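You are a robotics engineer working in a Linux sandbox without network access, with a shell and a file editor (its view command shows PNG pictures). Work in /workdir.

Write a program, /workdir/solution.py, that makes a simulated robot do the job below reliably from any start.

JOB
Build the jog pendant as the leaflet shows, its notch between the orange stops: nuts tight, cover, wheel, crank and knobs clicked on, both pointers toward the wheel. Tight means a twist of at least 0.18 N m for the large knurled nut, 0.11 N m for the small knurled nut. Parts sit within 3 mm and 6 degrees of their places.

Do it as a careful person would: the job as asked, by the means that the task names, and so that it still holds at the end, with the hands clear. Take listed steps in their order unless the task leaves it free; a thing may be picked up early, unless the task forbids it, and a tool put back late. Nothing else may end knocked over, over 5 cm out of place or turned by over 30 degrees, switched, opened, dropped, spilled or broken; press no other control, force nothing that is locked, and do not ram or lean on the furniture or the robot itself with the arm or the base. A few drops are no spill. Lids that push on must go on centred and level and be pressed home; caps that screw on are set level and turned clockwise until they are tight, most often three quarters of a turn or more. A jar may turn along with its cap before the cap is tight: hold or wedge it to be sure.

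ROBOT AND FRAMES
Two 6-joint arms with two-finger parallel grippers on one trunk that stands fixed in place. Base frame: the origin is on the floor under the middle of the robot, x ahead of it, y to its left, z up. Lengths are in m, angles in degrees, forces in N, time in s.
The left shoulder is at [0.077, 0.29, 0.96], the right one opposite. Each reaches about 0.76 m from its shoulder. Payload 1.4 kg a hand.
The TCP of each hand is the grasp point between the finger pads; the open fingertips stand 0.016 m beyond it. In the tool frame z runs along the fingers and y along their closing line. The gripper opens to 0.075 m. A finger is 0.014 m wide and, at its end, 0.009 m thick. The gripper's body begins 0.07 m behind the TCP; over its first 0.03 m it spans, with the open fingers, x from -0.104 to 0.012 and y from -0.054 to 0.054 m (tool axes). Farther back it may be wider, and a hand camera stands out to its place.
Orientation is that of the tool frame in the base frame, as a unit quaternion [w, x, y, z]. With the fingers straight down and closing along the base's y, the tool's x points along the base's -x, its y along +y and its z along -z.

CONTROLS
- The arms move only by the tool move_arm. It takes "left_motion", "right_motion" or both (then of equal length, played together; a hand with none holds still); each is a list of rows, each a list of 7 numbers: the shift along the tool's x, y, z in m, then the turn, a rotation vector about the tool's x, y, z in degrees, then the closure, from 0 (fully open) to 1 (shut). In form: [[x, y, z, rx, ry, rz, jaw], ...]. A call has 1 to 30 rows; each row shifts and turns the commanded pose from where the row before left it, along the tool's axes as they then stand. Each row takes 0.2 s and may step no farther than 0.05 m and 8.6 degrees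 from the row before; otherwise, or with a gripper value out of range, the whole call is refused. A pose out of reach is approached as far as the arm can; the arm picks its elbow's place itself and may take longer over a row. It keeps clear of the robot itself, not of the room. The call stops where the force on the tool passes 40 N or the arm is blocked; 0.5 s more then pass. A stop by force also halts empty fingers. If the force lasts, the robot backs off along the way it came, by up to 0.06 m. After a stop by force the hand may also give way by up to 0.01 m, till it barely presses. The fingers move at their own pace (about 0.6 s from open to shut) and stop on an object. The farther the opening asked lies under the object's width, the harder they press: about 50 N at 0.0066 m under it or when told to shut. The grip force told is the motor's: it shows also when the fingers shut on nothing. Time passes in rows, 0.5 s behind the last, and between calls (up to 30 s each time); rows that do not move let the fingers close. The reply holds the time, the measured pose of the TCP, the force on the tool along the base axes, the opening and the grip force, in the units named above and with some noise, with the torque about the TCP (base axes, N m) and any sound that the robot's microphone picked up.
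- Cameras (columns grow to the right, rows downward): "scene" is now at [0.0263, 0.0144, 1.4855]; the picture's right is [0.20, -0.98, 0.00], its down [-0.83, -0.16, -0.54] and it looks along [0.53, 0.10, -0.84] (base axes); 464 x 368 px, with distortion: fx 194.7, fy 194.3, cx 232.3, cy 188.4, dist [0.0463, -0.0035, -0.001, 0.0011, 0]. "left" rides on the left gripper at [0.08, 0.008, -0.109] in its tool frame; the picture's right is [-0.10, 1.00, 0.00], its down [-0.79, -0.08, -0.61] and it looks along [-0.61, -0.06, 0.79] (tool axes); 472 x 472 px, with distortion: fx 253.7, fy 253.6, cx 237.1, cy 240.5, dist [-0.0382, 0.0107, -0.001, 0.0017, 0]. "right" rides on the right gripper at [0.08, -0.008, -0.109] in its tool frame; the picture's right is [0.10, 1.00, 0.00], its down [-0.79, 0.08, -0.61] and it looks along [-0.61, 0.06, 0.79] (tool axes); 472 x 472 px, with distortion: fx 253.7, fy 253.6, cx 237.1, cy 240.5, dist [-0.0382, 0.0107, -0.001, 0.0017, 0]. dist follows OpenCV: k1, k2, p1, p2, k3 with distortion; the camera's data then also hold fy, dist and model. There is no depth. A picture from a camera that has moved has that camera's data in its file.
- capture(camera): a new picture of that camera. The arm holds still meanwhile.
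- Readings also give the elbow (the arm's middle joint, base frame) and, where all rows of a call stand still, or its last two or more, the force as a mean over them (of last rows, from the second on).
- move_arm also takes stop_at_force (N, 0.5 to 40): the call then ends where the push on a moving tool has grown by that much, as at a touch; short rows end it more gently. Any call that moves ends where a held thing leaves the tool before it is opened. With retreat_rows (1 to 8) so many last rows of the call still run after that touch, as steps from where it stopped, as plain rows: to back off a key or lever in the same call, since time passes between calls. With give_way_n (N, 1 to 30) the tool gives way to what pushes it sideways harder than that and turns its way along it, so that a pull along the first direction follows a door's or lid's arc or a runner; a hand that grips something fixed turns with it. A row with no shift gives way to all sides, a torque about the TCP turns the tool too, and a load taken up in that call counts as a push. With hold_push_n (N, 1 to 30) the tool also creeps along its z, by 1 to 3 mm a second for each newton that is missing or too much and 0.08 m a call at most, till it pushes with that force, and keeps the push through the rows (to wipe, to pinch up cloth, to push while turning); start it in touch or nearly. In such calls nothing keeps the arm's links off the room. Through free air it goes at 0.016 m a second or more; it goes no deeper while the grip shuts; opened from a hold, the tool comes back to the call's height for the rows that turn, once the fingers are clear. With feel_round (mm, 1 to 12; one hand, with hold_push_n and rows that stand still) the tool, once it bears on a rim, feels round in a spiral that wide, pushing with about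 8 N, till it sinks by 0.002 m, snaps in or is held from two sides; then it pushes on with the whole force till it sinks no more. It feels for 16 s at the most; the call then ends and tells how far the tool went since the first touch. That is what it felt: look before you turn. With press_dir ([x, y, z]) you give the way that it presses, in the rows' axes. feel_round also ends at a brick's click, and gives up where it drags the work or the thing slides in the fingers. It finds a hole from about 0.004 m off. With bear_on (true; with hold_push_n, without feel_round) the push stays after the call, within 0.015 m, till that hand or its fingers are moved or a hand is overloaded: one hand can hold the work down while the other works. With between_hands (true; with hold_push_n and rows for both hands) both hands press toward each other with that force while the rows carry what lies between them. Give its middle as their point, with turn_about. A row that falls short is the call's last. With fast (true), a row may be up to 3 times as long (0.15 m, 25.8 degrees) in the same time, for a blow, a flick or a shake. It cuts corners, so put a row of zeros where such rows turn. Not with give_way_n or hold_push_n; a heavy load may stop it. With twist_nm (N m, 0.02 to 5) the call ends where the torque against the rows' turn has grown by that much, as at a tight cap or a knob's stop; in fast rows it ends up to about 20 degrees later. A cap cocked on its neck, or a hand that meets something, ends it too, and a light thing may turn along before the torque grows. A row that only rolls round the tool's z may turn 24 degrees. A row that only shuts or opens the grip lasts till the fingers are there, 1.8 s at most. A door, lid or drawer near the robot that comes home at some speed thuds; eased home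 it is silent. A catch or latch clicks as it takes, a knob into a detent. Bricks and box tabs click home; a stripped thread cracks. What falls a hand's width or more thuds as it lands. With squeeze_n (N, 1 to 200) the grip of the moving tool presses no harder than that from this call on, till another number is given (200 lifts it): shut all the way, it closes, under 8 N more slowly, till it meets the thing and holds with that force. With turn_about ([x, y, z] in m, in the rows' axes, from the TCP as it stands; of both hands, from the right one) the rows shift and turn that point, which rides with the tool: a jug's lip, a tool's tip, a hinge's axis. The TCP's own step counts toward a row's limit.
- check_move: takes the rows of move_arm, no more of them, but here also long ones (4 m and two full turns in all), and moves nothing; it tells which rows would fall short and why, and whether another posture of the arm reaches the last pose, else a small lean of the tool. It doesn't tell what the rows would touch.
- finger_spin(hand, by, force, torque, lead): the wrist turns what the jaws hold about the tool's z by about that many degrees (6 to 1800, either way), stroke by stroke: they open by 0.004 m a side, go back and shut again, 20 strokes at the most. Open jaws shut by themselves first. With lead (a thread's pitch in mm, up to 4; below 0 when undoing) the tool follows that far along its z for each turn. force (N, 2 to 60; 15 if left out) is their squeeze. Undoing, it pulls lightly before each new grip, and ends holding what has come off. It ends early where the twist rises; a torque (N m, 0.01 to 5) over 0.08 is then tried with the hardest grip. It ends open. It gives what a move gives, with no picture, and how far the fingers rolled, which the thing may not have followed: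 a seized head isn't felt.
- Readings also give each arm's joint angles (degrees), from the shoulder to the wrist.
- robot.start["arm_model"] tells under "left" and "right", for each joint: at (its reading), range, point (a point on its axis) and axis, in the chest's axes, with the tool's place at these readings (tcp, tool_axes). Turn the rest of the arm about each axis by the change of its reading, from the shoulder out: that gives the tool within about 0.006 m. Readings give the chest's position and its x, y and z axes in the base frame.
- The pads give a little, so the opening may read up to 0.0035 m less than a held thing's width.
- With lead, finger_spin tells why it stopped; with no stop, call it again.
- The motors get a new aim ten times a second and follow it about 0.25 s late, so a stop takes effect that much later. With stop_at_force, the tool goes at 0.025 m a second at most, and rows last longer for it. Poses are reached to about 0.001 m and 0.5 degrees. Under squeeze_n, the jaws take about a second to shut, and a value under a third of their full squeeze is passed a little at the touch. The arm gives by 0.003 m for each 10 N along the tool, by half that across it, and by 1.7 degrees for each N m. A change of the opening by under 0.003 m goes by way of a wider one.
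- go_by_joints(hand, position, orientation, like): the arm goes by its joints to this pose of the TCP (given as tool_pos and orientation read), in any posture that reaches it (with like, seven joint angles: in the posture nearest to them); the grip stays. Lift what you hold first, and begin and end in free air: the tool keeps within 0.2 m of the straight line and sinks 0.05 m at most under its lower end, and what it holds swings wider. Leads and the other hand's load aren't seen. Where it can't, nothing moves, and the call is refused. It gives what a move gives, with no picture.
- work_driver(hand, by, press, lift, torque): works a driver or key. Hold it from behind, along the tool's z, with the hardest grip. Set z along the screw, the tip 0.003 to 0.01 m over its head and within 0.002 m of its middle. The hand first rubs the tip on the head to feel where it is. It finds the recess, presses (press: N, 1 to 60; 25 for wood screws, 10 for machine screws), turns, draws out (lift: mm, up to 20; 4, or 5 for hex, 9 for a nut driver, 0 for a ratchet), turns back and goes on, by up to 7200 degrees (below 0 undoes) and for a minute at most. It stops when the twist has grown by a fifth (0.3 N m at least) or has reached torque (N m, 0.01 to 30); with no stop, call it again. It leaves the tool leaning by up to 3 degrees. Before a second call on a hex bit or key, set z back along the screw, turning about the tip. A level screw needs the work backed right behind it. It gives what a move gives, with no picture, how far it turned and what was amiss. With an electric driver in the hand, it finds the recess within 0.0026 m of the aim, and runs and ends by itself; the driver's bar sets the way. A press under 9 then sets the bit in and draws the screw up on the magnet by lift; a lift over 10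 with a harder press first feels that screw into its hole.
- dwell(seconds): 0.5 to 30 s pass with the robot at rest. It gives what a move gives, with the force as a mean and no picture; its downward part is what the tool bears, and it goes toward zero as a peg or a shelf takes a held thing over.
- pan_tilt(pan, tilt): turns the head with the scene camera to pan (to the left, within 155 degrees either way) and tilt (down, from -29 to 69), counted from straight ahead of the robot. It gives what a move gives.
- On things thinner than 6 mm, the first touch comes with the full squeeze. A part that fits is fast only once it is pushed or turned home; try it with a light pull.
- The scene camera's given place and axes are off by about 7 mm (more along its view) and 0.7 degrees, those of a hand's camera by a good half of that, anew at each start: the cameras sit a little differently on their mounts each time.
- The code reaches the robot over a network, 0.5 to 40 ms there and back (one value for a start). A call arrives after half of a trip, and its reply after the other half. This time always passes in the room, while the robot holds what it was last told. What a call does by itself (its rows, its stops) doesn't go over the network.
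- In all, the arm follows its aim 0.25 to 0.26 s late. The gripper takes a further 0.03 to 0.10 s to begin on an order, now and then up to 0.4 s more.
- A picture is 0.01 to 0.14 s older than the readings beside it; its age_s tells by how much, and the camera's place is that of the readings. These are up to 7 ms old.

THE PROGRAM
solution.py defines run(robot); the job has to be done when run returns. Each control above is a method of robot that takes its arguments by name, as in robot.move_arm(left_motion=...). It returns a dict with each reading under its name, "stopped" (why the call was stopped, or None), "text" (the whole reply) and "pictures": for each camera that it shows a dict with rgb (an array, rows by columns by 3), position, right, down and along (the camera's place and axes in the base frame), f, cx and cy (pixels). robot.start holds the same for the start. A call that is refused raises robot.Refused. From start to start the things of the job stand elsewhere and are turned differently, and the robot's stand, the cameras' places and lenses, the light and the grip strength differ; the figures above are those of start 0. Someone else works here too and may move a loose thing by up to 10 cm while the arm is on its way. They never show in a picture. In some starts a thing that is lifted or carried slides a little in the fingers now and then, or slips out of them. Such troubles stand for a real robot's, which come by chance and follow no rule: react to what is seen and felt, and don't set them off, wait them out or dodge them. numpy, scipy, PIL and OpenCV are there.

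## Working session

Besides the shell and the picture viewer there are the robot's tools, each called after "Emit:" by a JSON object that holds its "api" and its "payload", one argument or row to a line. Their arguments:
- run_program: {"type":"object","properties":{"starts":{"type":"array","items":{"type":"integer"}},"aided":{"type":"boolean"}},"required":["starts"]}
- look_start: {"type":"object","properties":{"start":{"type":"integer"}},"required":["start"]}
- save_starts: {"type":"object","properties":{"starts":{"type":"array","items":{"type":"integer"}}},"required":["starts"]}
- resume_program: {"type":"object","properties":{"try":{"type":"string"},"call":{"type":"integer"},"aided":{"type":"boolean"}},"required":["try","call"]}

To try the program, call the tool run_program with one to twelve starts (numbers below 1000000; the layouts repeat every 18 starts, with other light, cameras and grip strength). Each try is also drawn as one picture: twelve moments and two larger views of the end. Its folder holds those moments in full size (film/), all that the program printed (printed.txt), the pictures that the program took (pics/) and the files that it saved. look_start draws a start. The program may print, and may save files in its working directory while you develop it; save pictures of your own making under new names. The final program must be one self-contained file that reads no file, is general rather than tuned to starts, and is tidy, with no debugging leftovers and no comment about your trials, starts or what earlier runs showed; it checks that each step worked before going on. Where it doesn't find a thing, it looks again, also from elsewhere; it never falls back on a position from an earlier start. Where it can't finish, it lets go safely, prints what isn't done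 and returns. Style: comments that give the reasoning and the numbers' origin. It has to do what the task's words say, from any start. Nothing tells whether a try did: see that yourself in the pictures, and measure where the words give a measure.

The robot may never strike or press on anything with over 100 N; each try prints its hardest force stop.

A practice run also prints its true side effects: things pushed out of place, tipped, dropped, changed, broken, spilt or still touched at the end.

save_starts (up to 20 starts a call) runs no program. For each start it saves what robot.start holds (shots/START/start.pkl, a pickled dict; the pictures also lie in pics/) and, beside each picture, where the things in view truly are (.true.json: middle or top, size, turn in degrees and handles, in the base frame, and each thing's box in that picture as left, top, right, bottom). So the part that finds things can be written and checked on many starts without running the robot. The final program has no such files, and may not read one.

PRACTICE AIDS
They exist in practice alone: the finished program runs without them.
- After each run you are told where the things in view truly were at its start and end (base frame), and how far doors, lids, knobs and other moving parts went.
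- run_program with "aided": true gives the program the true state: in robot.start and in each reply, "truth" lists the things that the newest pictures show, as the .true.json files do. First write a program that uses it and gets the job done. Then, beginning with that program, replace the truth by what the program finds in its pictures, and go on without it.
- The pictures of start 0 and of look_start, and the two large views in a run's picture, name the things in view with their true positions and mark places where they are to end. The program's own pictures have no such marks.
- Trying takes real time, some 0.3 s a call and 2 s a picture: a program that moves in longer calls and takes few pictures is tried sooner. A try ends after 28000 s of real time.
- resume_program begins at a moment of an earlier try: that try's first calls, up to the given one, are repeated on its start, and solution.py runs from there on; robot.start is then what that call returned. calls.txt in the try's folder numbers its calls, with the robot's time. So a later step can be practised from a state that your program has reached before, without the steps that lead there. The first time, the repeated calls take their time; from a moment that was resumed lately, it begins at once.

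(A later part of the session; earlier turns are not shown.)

```bash
cd /workdir && cat src/h_job.py src/z_dev.py resume.py lg rd.py sub.py
```

```text
# ---------------------------------------------------------------------------
# The job.
# ---------------------------------------------------------------------------

class Seat:
    """Where a part belongs: on which earlier part, at which place of that, and how it gets there.

    entries: heights above the seat at which it starts to go over or into something, the last the tight one.
    """

    def __init__(self, name, kind, parent, at, entries, push, stiffness=15):
        self.name, self.kind, self.parent, self.at = name, kind, parent, vec(*at)
        self.entries, self.push, self.stiffness = entries, push, stiffness


SEATS = [
    Seat("shell", SHELL, "cradle", (0, 0, 14.4), [8.6], 8),
    Seat("board", BOARD, "shell", (BOARD_X, 0, 7.4), [10.2], 8),
    Seat("near switch", SWITCH, "board", (SWITCH_XS[0] - BOARD_X, 0, BOARD_TOP), [4.5], 8),
    Seat("far switch", SWITCH, "board", (SWITCH_XS[1] - BOARD_X, 0, BOARD_TOP), [4.5], 8),
    Seat("encoder", ENCODER, "board", (ENCODER_X - BOARD_X, 0, BOARD_TOP), [4.5], 8),
    Seat("gland", GLAND, "shell", (-84.9, 0, 5.6), [12], 8, 40),
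    Seat("cover", COVER, "shell", (0, 0, 17.5), [37, 18], 20, 8),
    Seat("ring", RING, "encoder", (0, 0, 21.4), [25, 15], 5),
    Seat("near nut", SMALL_NUT, "near switch", (0, 0, 21.4), [19, 9], 5),
    Seat("far nut", SMALL_NUT, "far switch", (0, 0, 21.4), [19, 9], 5),
    Seat("large nut", LARGE_NUT, "encoder", (0, 0, 27.4), [19, 9], 5),
    Seat("wheel", WHEEL, "encoder", (0, 0, 37), [9], 20, 10),
    Seat("near knob", KNOB, "near switch", (0, 0, 31), [9], 20, 10),
    Seat("far knob", KNOB, "far switch", (0, 0, 31), [9], 20, 10),
    Seat("crank", CRANK, "wheel", (0, -15, 5.7), [8], 15),
]


class Job(Bench):
    def __init__(self, robot):
        super().__init__(robot)
        self.seated = {"cradle": self.cradle}

    def place_of(self, seat):
        parent = self.seated[seat.parent]
        yaw = yaw_of(parent.T if seat.parent in ("cradle", "shell", "board") else self.seated["shell"].T)
        at = parent.T[:3, 3] + rot(Z * (yaw_of(parent.T) if parent.kind.turn == 360 else 0)) @ seat.at
        return pose(at, yaw=yaw)

    # --- Finding a thing

    def refit(self, views, thing, prior, reach=3.0, mean=None):
        """Correct the thing's pose from the views; returns the quality of the fit."""
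        fit = locate(views, thing.kind.shape, [thing.T], prior, reach, self.bodies(thing), mean=mean)
        if fit.quality > 0.25:
            thing.T, thing.quality = fit.T, fit.quality
        return fit.quality

    def nearer_arm(self, point):
        return min(self.arms, key=lambda arm: np.linalg.norm(point - arm.shoulder))

    def inspect(self, thing, arm):
        """Look at the thing closely from two sides; tells whether it is still there."""
        views = self.look_at(arm, thing.middle, 205 + thing.kind.radius / 2, (-35, 35))
        if views:
            seen = examine(views[::-1], thing.kind, thing.T, self.bodies(thing), 9)
            dbg("inspect", thing.kind.name, seen.quality, gap(seen.T, thing.T), "tilt", tilt_of(seen.T), seen.middle, view=views[-1])
            if seen.quality > 0.36:
                thing.T, thing.quality = seen.T, seen.quality
                return True
        self.things.remove(thing)
        return False

    def search(self, kind, near):
        """Look again for a thing: round where it last was, then over the whole mat from changing places."""
        if near is not None:
            views = []
            for dx, dy in ((0, 0), (70, 60), (70, -60), (-70, 60), (-70, -60)):
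                target = near * (1, 1, 0) + (dx, dy, 0)
                views += self.look_at(self.nearer_arm(target), target, 250, [dy / 3])
                if len(views) in (1, 3, 5):
                    self.take_stock(views, near[:2] - 170, near[:2] + 170)
                    if kind not in self.missing():
                        return
        for shift, turn in (((0, 0), 25), ((40, 45), -25), ((-30, -40), 0)):
            if self.loose(kind):
                return
            self.survey(shift, turn)

    def fetch(self, kind):
        """A loose thing of the kind, freshly seen."""
        for _ in range(4):
            if not self.loose(kind):
                self.search(kind, None)
            if not self.loose(kind):
                break
            thing = min(self.loose(kind), key=lambda thing: np.linalg.norm(thing.middle))
            if self.inspect(thing, self.nearer_arm(thing.middle + Y * -40)):
                return thing
            self.search(kind, thing.middle)
        raise Trouble(f"the {kind.name} was not found")

    # --- Taking and leaving

    def descend(self, arm, measure, height, last, about=None):
        """Come down from a height over a goal to the last height, steering by pictures.

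        measure() takes a picture and tells the nudge that leads to the goal. Friction leaves the arm a little off
        its command at each stop, so each picture is heeded less than the one before; and while the hand is
        not in line at the last height, it bobs, which frees the joints.
        """
        for k in range(9):
            miss = measure() + np.r_[Z * height, 0, 0, 0]
            aside, askew = np.linalg.norm(miss[:2]), np.linalg.norm(miss[3:])
            dbg("  descend", height, miss)
            if height <= last and k > 0 and (aside < 0.7 + 0.12 * k and askew < 1 + 0.2 * k or k == 8):
                return miss
            miss *= max(0.4, 1 / (1 + 0.7 * k))
            lower = max(last, height - 5)
            if height > last:
                arm.creep(miss + np.r_[Z * (lower - height), 0, 0, 0], about=about)
            else:
                arm.creep(miss + np.r_[Z * 5, 0, 0, 0], -Z * 5, about=about)
            height = lower

    def ease_off(self, arm):
        """Take the load off the hand, which would else spring when it lets go."""
        arm.creep(gap(shifted(arm.tool(), -Z * 2), arm.aimed()))

    def pick(self, thing, errand):
        arm, kind = errand.arm, thing.kind
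        flat = tilt_of(thing.T) < 3 and thing.T[2, 3] < 3.5
        arm.jaws(errand.opening, squeeze_n=200)

        def measure(prior=spread(4, 4, 1.2, 0.5, 0.5, 4) if flat else spread(4, 4, 2, 2, 2, 3)):
            view = self.look(arm)
            mean = on_mat(kind, pose(thing.T[:3, 3], yaw=yaw_of(thing.T))) if flat else None
            quality = self.refit([view], thing, prior, 6, mean)
            dbg("hover", quality, thing.T[:3, 3], view=view, quiet=True)
            if quality < 0.25:
                raise Trouble(f"the {kind.name} is no longer where it was")
            return gap(thing.T @ errand.grasp, arm.tool())

        tips = lowest_tip(thing.T @ errand.grasp, errand.opening)
        hover = min(thing.corners[:, 2].max() - tips, 16) + 4
        self.travel(arm, shifted(thing.T @ errand.grasp, Z * (hover + 5)))
        self.descend(arm, measure, hover + 5, hover)
        # For a thin thing the tips go down onto the mat: 5 mm too far is a push of 2.5 N.
        if tips < 1:
            arm.creep(-Z * (hover + 5))
        else:
            arm.creep(-Z * (hover - 4))
            for _ in range(3):
                miss = measure()
                if abs(miss[2]) < 1.2:
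                    break
                arm.creep(miss * (0.4, 0.4, 1, 0, 0, 0))
        miss = measure()
        dbg("down", miss, "tips", lowest_tip(arm.tool()), arm.push())

        arm.jaws(0)
        dbg("grip", arm.opening(), errand.width)
        if not -4.5 < arm.opening() - errand.width < 2:
            arm.jaws(errand.opening)
            raise Trouble(f"the fingers did not get the {kind.name} properly")
        hold = inv(arm.tool()) @ thing.T
        arm.held, arm.hold = thing, shifted(hold, -Y * apply(hold, apply(errand.grasp, Z * TIP))[1])
        self.check_hold(arm, self.look(arm), spread(1.5, 0.4, 0.7, 1.5, 1.5, 3))
        arm.creep(Z * (10 + 5 * (tips < 1)))
        self.check_hold(arm, self.look(arm))

    def check_hold(self, arm, view, prior=spread(0.7, 0.3, 0.7, 0.7, 1.5, 0.7)):
        """See how the thing sits in the fingers now; it may slide in the pads' plane."""
        thing, tool = arm.held, view.cam @ inv(arm.mount)
        axes = np.kron(np.eye(2), tool[:3, :3])
        prior = axes @ prior @ axes.T
        if thing.kind.radius < 40:      # a small thing's size tells its distance worse than the pick did
            sight = unit(thing.middle - view.eye)
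            prior[:3, :3] += 100 * np.outer(sight, sight)
        quality = self.refit([view], thing, prior)
        hold = inv(tool) @ thing.T
        dbg("hold", quality, gap(hold, arm.hold), "open", arm.opening(), view=view)
        if quality < 0.25:
            raise Trouble(f"the {thing.kind.name} is no longer seen in the fingers")
        arm.hold = hold

    def release(self, arm, gap=2.5):
        thing = arm.held
        self.ease_off(arm)
        thing.T = arm.tool() @ arm.hold
        arm.jaws(arm.opening() + 2 * gap + 2)
        arm.held = None
        return thing

    def put_down(self, errand):
        arm = errand.arm
        self.travel(arm, shifted(errand.goal, Z * 10) @ inv(arm.hold))
        self.check_hold(arm, self.look(arm))
        arm.creep(-Z * 17)
        thing = self.release(arm, 4)
        thing.T = on_mat(thing.kind, thing.T)
        arm.creep(Z * 15)

    # --- Fitting

    def follow_assembly(self, view):
        """The parts have play in the cradle; see where they are now."""
        parts = [thing for thing in self.things if thing.fixed and thing is not self.cradle]
        if parts and view.anchored:
            fit = fit_edges([view], [thing.body for thing in parts], pose(), spread(0.2, 0.2, 0.01, 0.01, 0.01, 0.1),
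                            self.bodies(*parts), 3)
            for thing in parts:
                thing.T = fit.T @ thing.T

    def offset(self, arm, seat, turn):
        """Take a picture, and tell the nudge that would bring the held part to its seat."""
        view = self.look(arm)
        self.check_hold(arm, view)
        self.follow_assembly(view)
        dbg("offset", view.anchored, self.place_of(seat)[:3, 3], quiet=True)
        return gap(self.place_of(seat) @ pose(yaw=turn), arm.held.T)

    def insert(self, seat, errand):
        arm = errand.arm
        turn = yaw_of(inv(self.place_of(seat)) @ errand.goal)
        height, entry = seat.entries[0] + 12, seat.entries[-1]
        self.travel(arm, shifted(errand.goal, Z * height) @ inv(arm.hold))
        for attempt in range(8):
            for level in seat.entries if attempt == 0 else [entry]:
                miss = self.descend(arm, lambda: self.offset(arm, seat, turn), height, level + 3, arm.hold)
                height = level + 3
            checkpoint(self, f"{seat.name} over {attempt}")
            arm.creep(-Z * (7 - miss[2]), pace=1)
            arm.creep(-Z * (entry + 3))
            miss = self.offset(arm, seat, turn)
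            dbg("standing", seat.name, miss, arm.push())
            if miss[2] < -2 and np.linalg.norm(miss[:2]) < 2.5:
                # On a chamfer, a harder push that leans toward the seat slides it in.
                shove = np.r_[6 * unit(miss[:2]), -14]
                arm.creep(shove)
                miss = self.offset(arm, seat, turn)
                dbg("shoved", seat.name, miss, arm.push())
                arm.creep(-shove)
            if miss[2] > -2:
                break
            if abs(miss[2] + entry) < 3:
                # It stands on the rim, which tells its distance from the camera.
                sight = inv(arm.tool())[:3, :3] @ (arm.held.middle - apply(arm.tool(), arm.mount[:3, 3]))
                arm.hold = shifted(arm.hold, 0.7 * (miss[2] + entry) * sight / (arm.tool()[2, :3] @ sight))
            height = entry + 8
            arm.creep(Z * (height + 7))
        else:
            raise Trouble(f"the {seat.name} does not go into its place")
        checkpoint(self, seat.name + " in")
        thing = self.release(arm)
        arm.creep(Z * 15)
        view = self.look(arm)
        place = self.place_of(seat) @ pose(yaw=turn)
        quality = self.refit([view], thing, spread(1, 1, 1.5, 1.5, 1.5, 2))
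        dbg("seated", seat.name, quality, gap(thing.T, place), thing.T[:3, 3], view=view)
        thing.T = place
        quality = self.refit([view], thing, spread(0.5, 0.5, 0.02, 0.02, 0.02, 1), 1.5)
        dbg("snapped", seat.name, quality, gap(thing.T, place))
        thing.fixed, self.seated[seat.name] = True, thing

    def mount(self, seat):
        for attempt in range(4):
            thing = self.fetch(seat.kind)
            planner, place = Planner(self, thing), self.place_of(seat)
            goals = [(0, place @ pose(yaw=yaw)) for yaw in range(0, 360, seat.kind.turn or 15)]
            errand = planner.best(goals, seat.entries[0] + 12, seat.stiffness)
            if errand is None or errand.cost > 8:
                detour = planner.aside(self.nearer_arm(place[:3, 3]))
                if detour and (errand is None or detour.cost + 3 < errand.cost):
                    dbg("relay", thing.kind.name, detour.arm.side, detour.cost, detour.goal[:3, 3], yaw_of(detour.goal))
                    self.pick(thing, detour)
                    self.put_down(detour)
                    continue
            if errand is None:
                raise Trouble(f"no arm can take the {seat.kind.name} to its place")
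            tool = thing.T @ errand.grasp
            dbg("errand", seat.name, errand.arm.side, errand.cost, "yaw", yaw_of(tool @ pose(yaw=180)), "lean", 180 - tilt_of(errand.grasp), "open", errand.opening)
            self.pick(thing, errand)
            self.insert(seat, errand)
            return


# ======================= DEV ONLY =======================
import pickle as _pickle, time as _time, traceback as _tb
class _Rec:
    def __init__(s,robot):
        s._r=robot; s.start=robot.start; s.Refused=robot.Refused; s.log=[('start',{},s._strip(robot.start))]; s.n=0; s.npic=0; s.truth={}
    def _strip(s,r):
        r=dict(r)
        if 'pictures' in r: r['pictures']={c:{k:v for k,v in p.items() if k!='rgb'} for c,p in r['pictures'].items()}
        return r
    def __getattr__(s,name):
        def f(**k):
            r=getattr(s._r,name)(**k); s.log.append((name,k,s._strip(r))); s.n+=1
            if name=='capture': s.npic+=1; r['pictures'][k['camera']]['index']=s.npic
            if 'time_s' in r: s.t=r['time_s']
            extra=[l for l in r.get('text','').split('\n') if not l.startswith(('time_s','left_','right_','chest','head','left joints','right joints','stops so far')) and l.strip()]
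            if extra and name!='capture': dbg('  >>',name,*extra,quiet=True)
            return r
        return f
    t=0
REC=None; MARKS=[]; LINES=[]; VIEWS={}
_view_init=View.__init__
def _vi(s,picture,cam,gripper):
    _view_init(s,picture,cam,gripper); s.index=picture.get('index')
View.__init__=_vi
def _fmt(a):
    if isinstance(a,(float,np.floating)): return '%.2f'%a
    if isinstance(a,np.ndarray): return '['+' '.join('%.1f'%x for x in a.ravel())+']'
    return str(a)
def dbg(*a,quiet=False,view=None,show=(),fit=None,**k):
    line=' '.join(_fmt(x) for x in a)+''.join(f' {n}={_fmt(x)}' for n,x in k.items())
    if fit is not None: line+=' q=%.2f n=%d'%(fit.quality,fit.count)
    if view is not None:
        line+=f' #{view.index}'
        VIEWS[view.index]=dict(cam=view.cam,gripper=[T for _,T in view.gripper],things=[(t.kind.name,t.T.copy()) for t in BENCH[0].things] if BENCH else [])
    if REC is not None: line='%4d %4.0fs '%(REC.n+N0,REC.t)+line
    LINES.append(line)
    if not quiet and LOUD: print(line)
BENCH=[]; N0=0; LOUD=False
def _kind(name): return [k for k in LOOSE_KINDS+[CRADLE] if k.name==name][0]
def _state(b):
    ix=lambda t:None if t is None else b.things.index(t)
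    return dict(n=REC.n+N0,things=[{**t.__dict__,'kind':t.kind.name} for t in b.things],
        arms=[{**{k:v for k,v in a.__dict__.items() if k!='link'},'held':ix(a.held)} for a in b.arms],
        bench={k:v for k,v in b.__dict__.items() if k not in('link','arms','things','cradle','seated')},seated={k:ix(t) for k,t in getattr(b,'seated',{}).items()},state={k:v for k,v in b.link.state.items() if k not in('pictures','truth')})
CHECK={}
def checkpoint(b,name):
    CHECK[name]=_pickle.loads(_pickle.dumps(_state(b))); dbg('CHECKPOINT',name)
def restore(cls,robot,st):
    global N0
    N0=st['n']; b=cls.__new__(cls); b.link=Link(robot); b.link.state={**st['state'],**b.link.state}; b.__dict__.update(st['bench']); b.things=[]
    for d in st['things']:
        t=Thing(_kind(d['kind']),d['T']); t.__dict__.update({**d,'kind':t.kind}); b.things.append(t)
    b.cradle=b.things[0]; b.arms=[]; b.seated={k:b.things[i] for k,i in st['seated'].items()}
    for d in st['arms']:
        a=Arm.__new__(Arm); a.__dict__.update(d); a.link=b.link; a.held=None if d['held'] is None else b.things[d['held']]; b.arms.append(a)
    BENCH[:]=[b]; return b
def dev_run(robot,main):
    global REC
    REC=_Rec(robot); np.set_printoptions(precision=2,suppress=True,linewidth=200); t0=_time.time(); c0=_time.process_time()
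    try: main(REC)
    except Exception: LINES.append(_tb.format_exc()); print(_tb.format_exc()[-700:])
    _pickle.dump(dict(n0=N0,log=REC.log,marks=MARKS,views=VIEWS,check=CHECK),open('rec.pkl','wb')); open('log.txt','w').write('\n'.join(LINES)+'\n')
    print('real %.0f cpu %.0f'%(_time.time()-t0,_time.process_time()-c0))
# resume.py RUN "checkpoint" main.py  -> builds solution.py with STATE embedded, prints call number
import sys,glob,pickle,base64,zlib,subprocess
run=sorted(glob.glob(f'/workdir/runs/{sys.argv[1]}'))[-1]
R=pickle.load(open(run+'/rec.pkl','rb'))
if len(sys.argv)<3: print({k:v['n'] for k,v in R['check'].items()}); sys.exit()
st=R['check'][sys.argv[2]]
open('/workdir/_state.py','w').write('import base64 as _b,zlib as _z\nSTATE=_pickle.loads(_z.decompress(_b.b64decode(%r)))\n'%base64.b64encode(zlib.compress(pickle.dumps(st))))
subprocess.run(['/workdir/build.sh','_state.py',sys.argv[3]]); print(run.split('/')[-1],'call',st['n'])
#!/bin/bash
# lg run [from] [to] [exclude]
d=$(ls -d /workdir/runs/$1 | tail -1)
awk -v a=${2:-0} -v b=${3:-99999} '($1+0>=a && $1+0<=b)' $d/log.txt | grep -v "look \|parent \|CHECKP\|mount \|stops so far: [0-9]*, the hardest at [0-9]* N$" | grep -v "${4:-NOTHING}" | sed 's/   */ /g; s/^ //; s/-0\.0 /0 /g; s/ 0\.0 / 0 /g; s/\[0\.0 /[0 /g' | cut -c1-${W:-190}
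from dev import *
import sys
run=sorted(r.split('/')[-1] for r in glob.glob(f'/workdir/runs/{sys.argv[1]}'))[-1]
R=load_rec(run); a,b=int(sys.argv[2]),int(sys.argv[3]); n0=R.get('n0',0)
for i,l in enumerate(R['log']):
    if a<=i+n0<=b and l[0]!='capture' and i:
        r=l[2]; h='right' if 'right_motion' in l[1] or l[1].get('hand')=='right' else 'left'; rows=np.array(l[1].get(h+'_motion',[[0]*7]))
        o={k:(np.round(v,2).tolist() if not isinstance(v,str) else v) for k,v in l[1].items() if 'motion' not in k}
        print(i+n0,r['time_s'],l[0][:6],len(rows),(rows[:,:3].sum(0)*1000).round(1),rows[:,3:6].sum(0).round(0),o,'pos',np.round(np.array(r[h+'_tool_pos'])*1000,1),'F',r[h+'_contact_force'],'T',r[h+'_wrist_torque'],'op',r[h+'_opening'],r['stopped'] or '')
def sub(p,a,b,n=1):
    p='/workdir/src/'+p; s=open(p).read(); assert s.count(a)>=1,(p,a); open(p,'w').write(s.replace(a,b))
def between(p,a,b,new):
    p='/workdir/src/'+p; s=open(p).read(); i=s.index(a); j=s.index(b,i) if b else len(s); open(p,'w').write(s[:i]+new+s[j:])
```

```bash
cd /workdir && cat src/b_shape.py src/c_parts.py
```

```text
# ---------------------------------------------------------------------------
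# Shapes: the edges a camera can see of a thing, and the solids that hide them.
# ---------------------------------------------------------------------------

class Shape:
    STEP = 2.0   # spacing of the points along an edge, 3 to 4 px at the fingertips

    def __init__(self):
        self.points, self.tangents = np.zeros((0, 3)), np.zeros((0, 3))
        self.rounds = []                 # cones, whose outline depends on the view
        self.planes, self.firsts = np.zeros((0, 4)), []
        self.hulls, self.corners = [], np.zeros((0, 3))
        self.paints = []

    def _add(self, points, tangents):
        self.points = np.vstack([self.points, points])
        self.tangents = np.vstack([self.tangents, tangents])

    def line(self, a, b):
        a, b = vec(*a), vec(*b)
        n = max(1, int(np.linalg.norm(b - a) / self.STEP - 0.37))
        along = np.linspace(0, 1, n + 2)[1:-1, None]
        self._add(a + along * (b - a), np.tile(unit(b - a), (n, 1)))

    def loop(self, corners):
        for a, b in zip(corners, list(corners[1:]) + [corners[0]]):
            self.line(a, b)

    def rect(self, x0, x1, y0, y1, z):
        self.loop([(x0, y0, z), (x1, y0, z), (x1, y1, z), (x0, y1, z)])

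    @staticmethod
    def _around(axis, n):
        u = unit(cross(axis, Y))
        angles = np.linspace(0, 2 * np.pi, n, endpoint=False)[:, None]
        return np.cos(angles) * u + np.sin(angles) * cross(axis, u)

    def circle(self, centre, radius, axis=Z):
        out = self._around(axis, max(12, int(2 * np.pi * radius / self.STEP)))
        self._add(centre + radius * out, cross(axis, out))

    def solid(self, corners):
        """A convex body that hides what lies behind it."""
        corners = np.asarray(corners, float)
        planes = ConvexHull(corners).equations
        planes = planes[np.unique(planes.round(5), axis=0, return_index=True)[1]]
        self.firsts.append(len(self.planes))
        self.planes = np.vstack([self.planes, planes])
        self.hulls.append(corners)
        self.corners = np.vstack([self.corners, corners])
        self.low, self.high = self.corners.min(axis=0), self.corners.max(axis=0)

    def prism(self, near, far):
        self.solid(list(near) + list(far))
        self.loop(near)
        self.loop(far)
        for a, b in zip(near, far):
            self.line(a, b)

    def box(self, x0, x1, y0, y1, z0, z1, edges=True):
        low, high = ([(x0, y0, z), (x1, y0, z), (x1, y1, z), (x0, y1, z)] for z in (z0, z1))
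        if edges:
            self.prism(low, high)
        else:
            self.solid(low + high)

    def cone(self, start, length, r0, r1=None, axis=Z, rims=(True, True)):
        start, r1 = vec(*start), r0 if r1 is None else r1
        ends = ((start, r0), (start + length * axis, r1))
        self.solid(np.vstack([c + r * self._around(axis, 16) for c, r in ends]))
        self.rounds.append((start, length, r0, r1, axis))
        for (centre, radius), wanted in zip(ends, rims):
            if wanted:
                self.circle(centre, radius, axis)

    def paint(self, colour, xs, ys, zs):
        """A group of spots on the surface (all combinations) that should show this colour."""
        self.paints.append((colour, np.array(list(itertools.product(xs, ys, zs)), float)))

    def paint_round(self, colour, *circles, centre=(0, 0), count=12):
        """A group of spots on level circles, each given as (radius, height)."""
        self.paints.append((colour, np.vstack([vec(*centre, z) + r * self._around(Z, count) for r, z in circles])))

    def edges_from(self, eye):
        """Edge points and their directions, with the cones' outlines as seen from eye."""
        points, tangents = [self.points], [self.tangents]
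        for start, length, r0, r1, axis in self.rounds:
            height = (eye - start) @ axis
            out = eye - start - height * axis
            cos = (r0 + (r1 - r0) * height / length) / (np.linalg.norm(out) + 1e-9)
            if abs(cos) < 0.95:
                n = max(2, int(length / self.STEP * 1.4))
                along = np.linspace(0, 1, n + 2)[1:-1, None]
                out = unit(out)
                beside = np.sqrt(1 - cos ** 2) * cross(axis, out)
                for e in (cos * out + beside, cos * out - beside):
                    a, b = start + r0 * e, start + length * axis + r1 * e
                    points.append(a + along * (b - a))
                    tangents.append(np.tile(unit(b - a), (n, 1)))
        return np.vstack(points), np.vstack(tangents)

    def hides(self, points, eye, grow=-0.08):
        """Which points are hidden from eye (all in this shape's frame) by its solids."""
        if not self.firsts or not len(points):
            return np.zeros(len(points), bool)
        if (np.minimum(points.min(axis=0), eye) > self.high + 1).any() or \
                (np.maximum(points.max(axis=0), eye) < self.low - 1).any():
            return np.zeros(len(points), bool)
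        at_point = points @ self.planes[:, :3].T + self.planes[:, 3] - grow
        slope = self.planes[:, :3] @ eye + self.planes[:, 3] - grow - at_point
        crossing = -at_point / np.where(np.abs(slope) < 1e-9, 1e-9, slope)
        enter = np.maximum.reduceat(np.where(slope <= -1e-9, crossing, 0), self.firsts, axis=1)
        leave = np.minimum.reduceat(np.where(slope > -1e-9, crossing, 1), self.firsts, axis=1)
        return (np.maximum(enter, 0) < np.minimum(leave, 1)).any(axis=1)


    def distance(self, points):
        """Roughly how far the points (in this shape's frame) lie outside its solids; negative inside."""
        heights = points @ self.planes[:, :3].T + self.planes[:, 3]
        return np.maximum.reduceat(heights, self.firsts, axis=1).min(axis=1)

# ---------------------------------------------------------------------------
# The things on the bench. Each has its origin under its middle and x toward the pendant's wheel end.
# The sizes were measured from close-up pictures, to about 0.2 mm; edges are drawn where their bevels
# make them appear.
# ---------------------------------------------------------------------------

SWITCH_XS, ENCODER_X = (-44.0, -10.0), 46.0     # the three axes, from the shell's middle
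BOARD_X, BOARD_TOP = 6.1, 1.6


def cradle_shape():
    def section(inner):
        return [(inner, 13.8), (inner + 7.85, 13.8), (inner + 7.85, 23), (inner + 1.7, 23), (inner, 19.8)]
    s = Shape()
    s.box(-94.8, 94.8, -49.95, 49.95, 3, 13.8)
    for sx, sy in itertools.product((-1, 1), repeat=2):
        s.prism(*[[(sx * x, sy * y, z) for x, z in section(78.7)] for y in (14.1, 28)])
        s.prism(*[[(sx * x, sy * y, z) for y, z in section(29.65)] for x in (50, 74)])
    s.paint("orange", (-69, -62, -55), (-34, 34), [22])
    s.paint("orange", [-83], (-23, -19, 19, 23), [22])
    s.paint("metal", range(-88, 89, 22), (-44, -10, 10, 44), [14])
    return s


def shell_shape():
    s = Shape()
    s.box(-78, 78, -29.05, 29.05, 0.45, 3, edges=False)
    s.rect(-78, 78, -29.05, 29.05, 0.45)
    s.box(75.4, 78, -29.05, 29.05, 0.45, 17.55, edges=False)
    s.box(-78, -75.4, -29.05, 29.05, 0.45, 7.55, edges=False)
    for side in (-1, 1):
        s.box(-78, 78, side * 26.35, side * 29.05, 0.45, 17.55, edges=False)
        s.box(-78, -75.4, side * 6.6, side * 29.05, 0.45, 17.55, edges=False)
        for x in (-78, 78):
            s.line((x, side * 29.05, 0.45), (x, side * 29.05, 17.55))
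    for x, y in ((78, 29.05), (75.4, 26.35)):
        half = [(x, y, 17.55), (-x, y, 17.55), (-x, 6.6, 17.55), (-x, 6.6, 7.55)]
        s.loop(half + [(a, -b, c) for a, b, c in half[::-1]])
    for x in (-54, -30, 3, 66):
        for edge in (x - 2.75, x + 2.75):
            s.line((edge, -26.35, 7), (edge, 26.35, 7))
    for x, y in ((3, 19), (-30, -19)):
        s.cone((x, y, 7), 4.4, 2.17, rims=(True, False))
        s.cone((x, y, 11.4), 3, 2.17, 1, rims=(False, True))
    s.paint("black", range(-66, 67, 22), (-12, 0, 12), [7])
    s.paint("black", range(-75, 76, 15), (-26, 26), [15])
    return s


def board_shape():
    s, top = Shape(), BOARD_TOP
    rim, wall = top + 4.7, top + 3.3        # the seats' rims slope inward
    s.box(-66.25, 66.25, -24.7, 24.7, 0, top, edges=False)
    s.rect(-66.25, 66.25, -24.7, 24.7, top - 0.2)
    s.box(2.45, 13.35, -12.1, 12.1, top, 16.9)
    for x in vec(*SWITCH_XS) - BOARD_X:
        for half, z in ((12.8, rim), (12.8, top), (10.4, wall), (10.4, top)):
            s.rect(x - half, x + half, -half, half, z)
        for side in (-1, 1):
            s.box(x - 12.7, x + 12.7, side * 10.55, side * 12.7, top, wall, edges=False)
            s.box(x + side * 10.55, x + side * 12.7, -12.7, 12.7, top, wall, edges=False)
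    x = ENCODER_X - BOARD_X
    for radius, z in ((21.3, rim), (21.3, top), (18.7, wall), (18.7, top)):
        s.circle(vec(x, 0, z), radius)
    for angle in range(0, 360, 45):
        s.solid([rot(Z * a) @ (r, 0, z) + x * X
                 for a in (angle, angle + 45) for r in (20.2, 21.7) for z in (top, wall)])
    for x, y in itertools.product(-59.3 + 7.52 * vec(0, 1, 2, 5, 6), (-18.6, 18.6)):      # solder pads
        s.rect(x - 1, x + 1, y - 2.2, y + 2.2, top + 0.2)
    s.paint("green", (-62, -41, -28, -8, 8, 18, 61), (-21.5, 21.5), [top])
    s.paint("green", (32, 40, 48), (-8, 8), [top])
    s.paint("pale", (5.5, 10.5), (-8, 0, 8), [17])
    return s


def add_spindle(s, bottom, radius, shoulder):
    """A threaded bushing with a chamfered shoulder, and the 6 mm shaft that stands 10 mm out of it."""
    s.cone((0, 0, bottom), shoulder - 1.5 - bottom, radius, rims=(True, False))
    s.cone((0, 0, shoulder - 1.5), 1.5, radius, radius - 0.9, rims=(False, True))
    s.cone((0, 0, shoulder), 9.2, 2.9, rims=(False, False))
    s.cone((0, 0, shoulder + 9.2), 0.8, 2.9, 1.7, rims=(False, True))


def switch_shape():
    s = Shape()
    s.box(-10.05, 10.05, -10.05, 10.05, 0.3, 17.6)
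    add_spindle(s, 17.6, 4.95, 30)
    s.paint("navy", (-7.5, 7.5), (-7.5, 7.5), [17.6])
    s.paint_round("navy", (10.05, 5), (10.05, 12), count=4)
    return s


def encoder_shape():
    s = Shape()
    s.cone((0, 0, 0.3), 17.5, 17.8)
    add_spindle(s, 17.8, 7.1, 36)
    s.paint_round("mirror", (11, 17.8), (15, 17.8))
    return s


def gland_shape():
    s = Shape()
    s.box(-5.9, 5.9, -9.4, 9.4, 0.3, 12.8)
    s.box(5.9, 10.5, -5.8, 5.8, 2, 11.9)
    s.box(10.5, 13.7, -9.4, 9.4, 0.3, 12.3)
    s.cone((-5.9, 0, 6.6), 16.2, 5.7, 4.15, axis=-X)
    s.paint("slate", (-3.5, 3.5, 11.5), (-6.5, 0, 6.5), [12.8])
    s.paint("slate", (-10, -14, -18), [0], [11.8])
    return s


def cover_shape():
    s = Shape()
    s.box(-78, 78, -29.05, 29.05, 0.3, 12.7)
    for x, radius in zip((*SWITCH_XS, ENCODER_X), (5.3, 5.3, 7.3)):
        s.circle(vec(x, 0, 12.7), radius)
    s.paint("black", (-72, -58, -27, 8, 26, 58, 72), (-23, -10, 10, 23), [12.7])
    return s


def washer_shape(radius, hole, height, colour):
    s = Shape()
    s.cone((0, 0, 0.3), height - 0.6, radius)
    s.circle(vec(0, 0, height - 0.3), hole)
    s.paint_round(colour, *[(hole + share * (radius - hole), height) for share in (0.35, 0.65)])
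    return s


def wheel_shape():
    s = Shape()
    s.cone((0, 0, 0.3), 11.7, 22.8, rims=(True, False))
    s.cone((0, 0, 12), 1.7, 22.8, 21.4)
    for radius in (4.8, 2.6):
        s.circle(vec(0, -15, 13.7), radius)
    s.paint("black", (-16, -9, 9, 16), (-8, 0, 8), [13.7])
    s.paint_round("brass", (3.7, 13.7), centre=(0, -15), count=8)
    return s


def knob_shape():
    s = Shape()
    s.cone((0, 0, 0.3), 14.2, 9.9)
    s.cone((0, 0, 14.5), 1, 9.9, 8.3, rims=(False, True))
    arrow = [(-2, 2.2, 15.5), (8, 0, 15.5), (-2, -2.2, 15.5)]
    for _ in range(3):      # drawn thrice: it alone tells where the knob points
        s.loop(arrow)
    s.paint("blue", (-3.5, 0, 3.5), (-5.5, 5.5), [15.5])
    s.paint("blue", [-5.5], (-2, 2), [15.5])
    s.paint("pale", (-0.5, 1, 2.5), [0], [15.5])
    return s


def crank_shape():
    s = Shape()
    s.cone((0, 0, 0), 8, 2.2, rims=(False, False))
    s.cone((0, 0, 8), 17, 5.25, 6.25, rims=(True, False))
    s.cone((0, 0, 25), 1.8, 6.25, 3.5)
    s.paint_round("red", (5.5, 12), (5.9, 20), (2.5, 26.9), count=8)
    return s


def rest_shape():
    s = Shape()
    s.box(-60, 60, -33, 33, 0, 3)
    for x in (-47.7, 47.7):
        s.box(x - 3.8, x + 3.8, -33, 33, 3, 15.6)
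    s.paint("grey", range(-30, 31, 15), (-27, -9, 9, 27), [3])
    s.paint("grey", (-47.7, 47.7), (-27, -9, 9, 27), [15.6])
    return s


def peg_shape():
    s = Shape()
    for bottom, top, radius in ((0, 3.5, 20), (3.5, 11.5, 12.8), (11.5, 16.3, 6.25)):
        s.cone((0, 0, bottom), top - bottom, radius)
    s.paint_round("grey", (17, 3.5), (10, 11.5), (3, 16.3), count=8)
    return s


def block_shape():
    s = Shape()
    s.box(-19.9, 19.9, -19.9, 19.9, 0.3, 13.8)
    s.circle(vec(0, 0, 13.8), 3)
    s.paint("grey", (-16, -6, 6, 16), (-16, -6, 6, 16), [13.8])
    return s


class Kind:
    """A kind of thing.

    turn: the smallest turn about z after which it looks the same (0 if round).
    grips: each the place of the fingertips, the width between them, and the yaws of the tool that suit.
    """

    def __init__(self, name, shape, turn, grips=(), count=1):
        self.name, self.shape, self.turn, self.grips, self.count = name, shape, turn, grips, count
        self.height = shape.corners[:, 2].max()
        self.radius = np.linalg.norm(shape.corners[:, :2], axis=1).max()
        self.middle = Z * self.height / 2
        self.envelope = ConvexHull(shape.corners).equations
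        self.skin = np.vstack([shape.points[::2], shape.corners[ConvexHull(shape.corners).vertices]])
        self.stances, self.may_lean = [pose()], False


ACROSS, ALONG, ALL_ROUND = (0, 180), (90, 270), range(0, 360, 15)
CRADLE = Kind("cradle", cradle_shape(), 360)
SHELL = Kind("back shell", shell_shape(), 360, [((x, 0, 5), 57.7, ACROSS) for x in (0, -22, 22)])
BOARD = Kind("circuit board", board_shape(), 360, [((7.9, 0, 6), 23.8, ACROSS), ((7.9, 0, 9), 10.8, ALONG)])
SWITCH = Kind("rotary switch", switch_shape(), 90, [((0, 0, 8), 19.8, ACROSS + ALONG)], count=2)
ENCODER = Kind("encoder", encoder_shape(), 0, [((0, 0, 8), 35, ALL_ROUND)])
GLAND = Kind("cable gland", gland_shape(), 360, [((-2, 0, 6), 18.8, ACROSS)])
COVER = Kind("front cover", cover_shape(), 360, [((x, 0, 2), 57.8, ACROSS) for x in (0, -22, 22)])
RING = Kind("scale ring", washer_shape(27.4, 7.55, 6, "metal"), 0, [((0, 0, 0.3), 54.8, ALL_ROUND)])
SMALL_NUT = Kind("small nut", washer_shape(11.15, 5.3, 8, "metal"), 0, [((0, 0, 0.3), 22.3, ALL_ROUND)], count=2)
LARGE_NUT = Kind("large nut", washer_shape(12.55, 7.55, 8, "brass"), 0, [((0, 0, 0.3), 25.1, ALL_ROUND)])
WHEEL = Kind("hand wheel", wheel_shape(), 360, [((0, 0, 0.3), 45.6, ALL_ROUND)])
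KNOB = Kind("knob", knob_shape(), 360, [((0, 0, 3), 19.8, ALL_ROUND)], count=2)
CRANK = Kind("crank", crank_shape(), 0, [((0, 0, 13), 12, ALL_ROUND)])
REST = Kind("board rest", rest_shape(), 180)
PEG = Kind("ring peg", peg_shape(), 0)
BLOCK = Kind("crank block", block_shape(), 90)
LOOSE_KINDS = [SHELL, BOARD, SWITCH, ENCODER, GLAND, COVER, RING, SMALL_NUT, LARGE_NUT, WHEEL, KNOB, CRANK,
               REST, PEG, BLOCK]
BOARD.may_lean = RING.may_lean = LARGE_NUT.may_lean = True
BOARD.stances.append(pose(Z * 12))
RING.stances.append(pose(Z * 12))
CRANK.stances.append(pose((-13, 0, 4.8), rot(Y * 86.5)))
```

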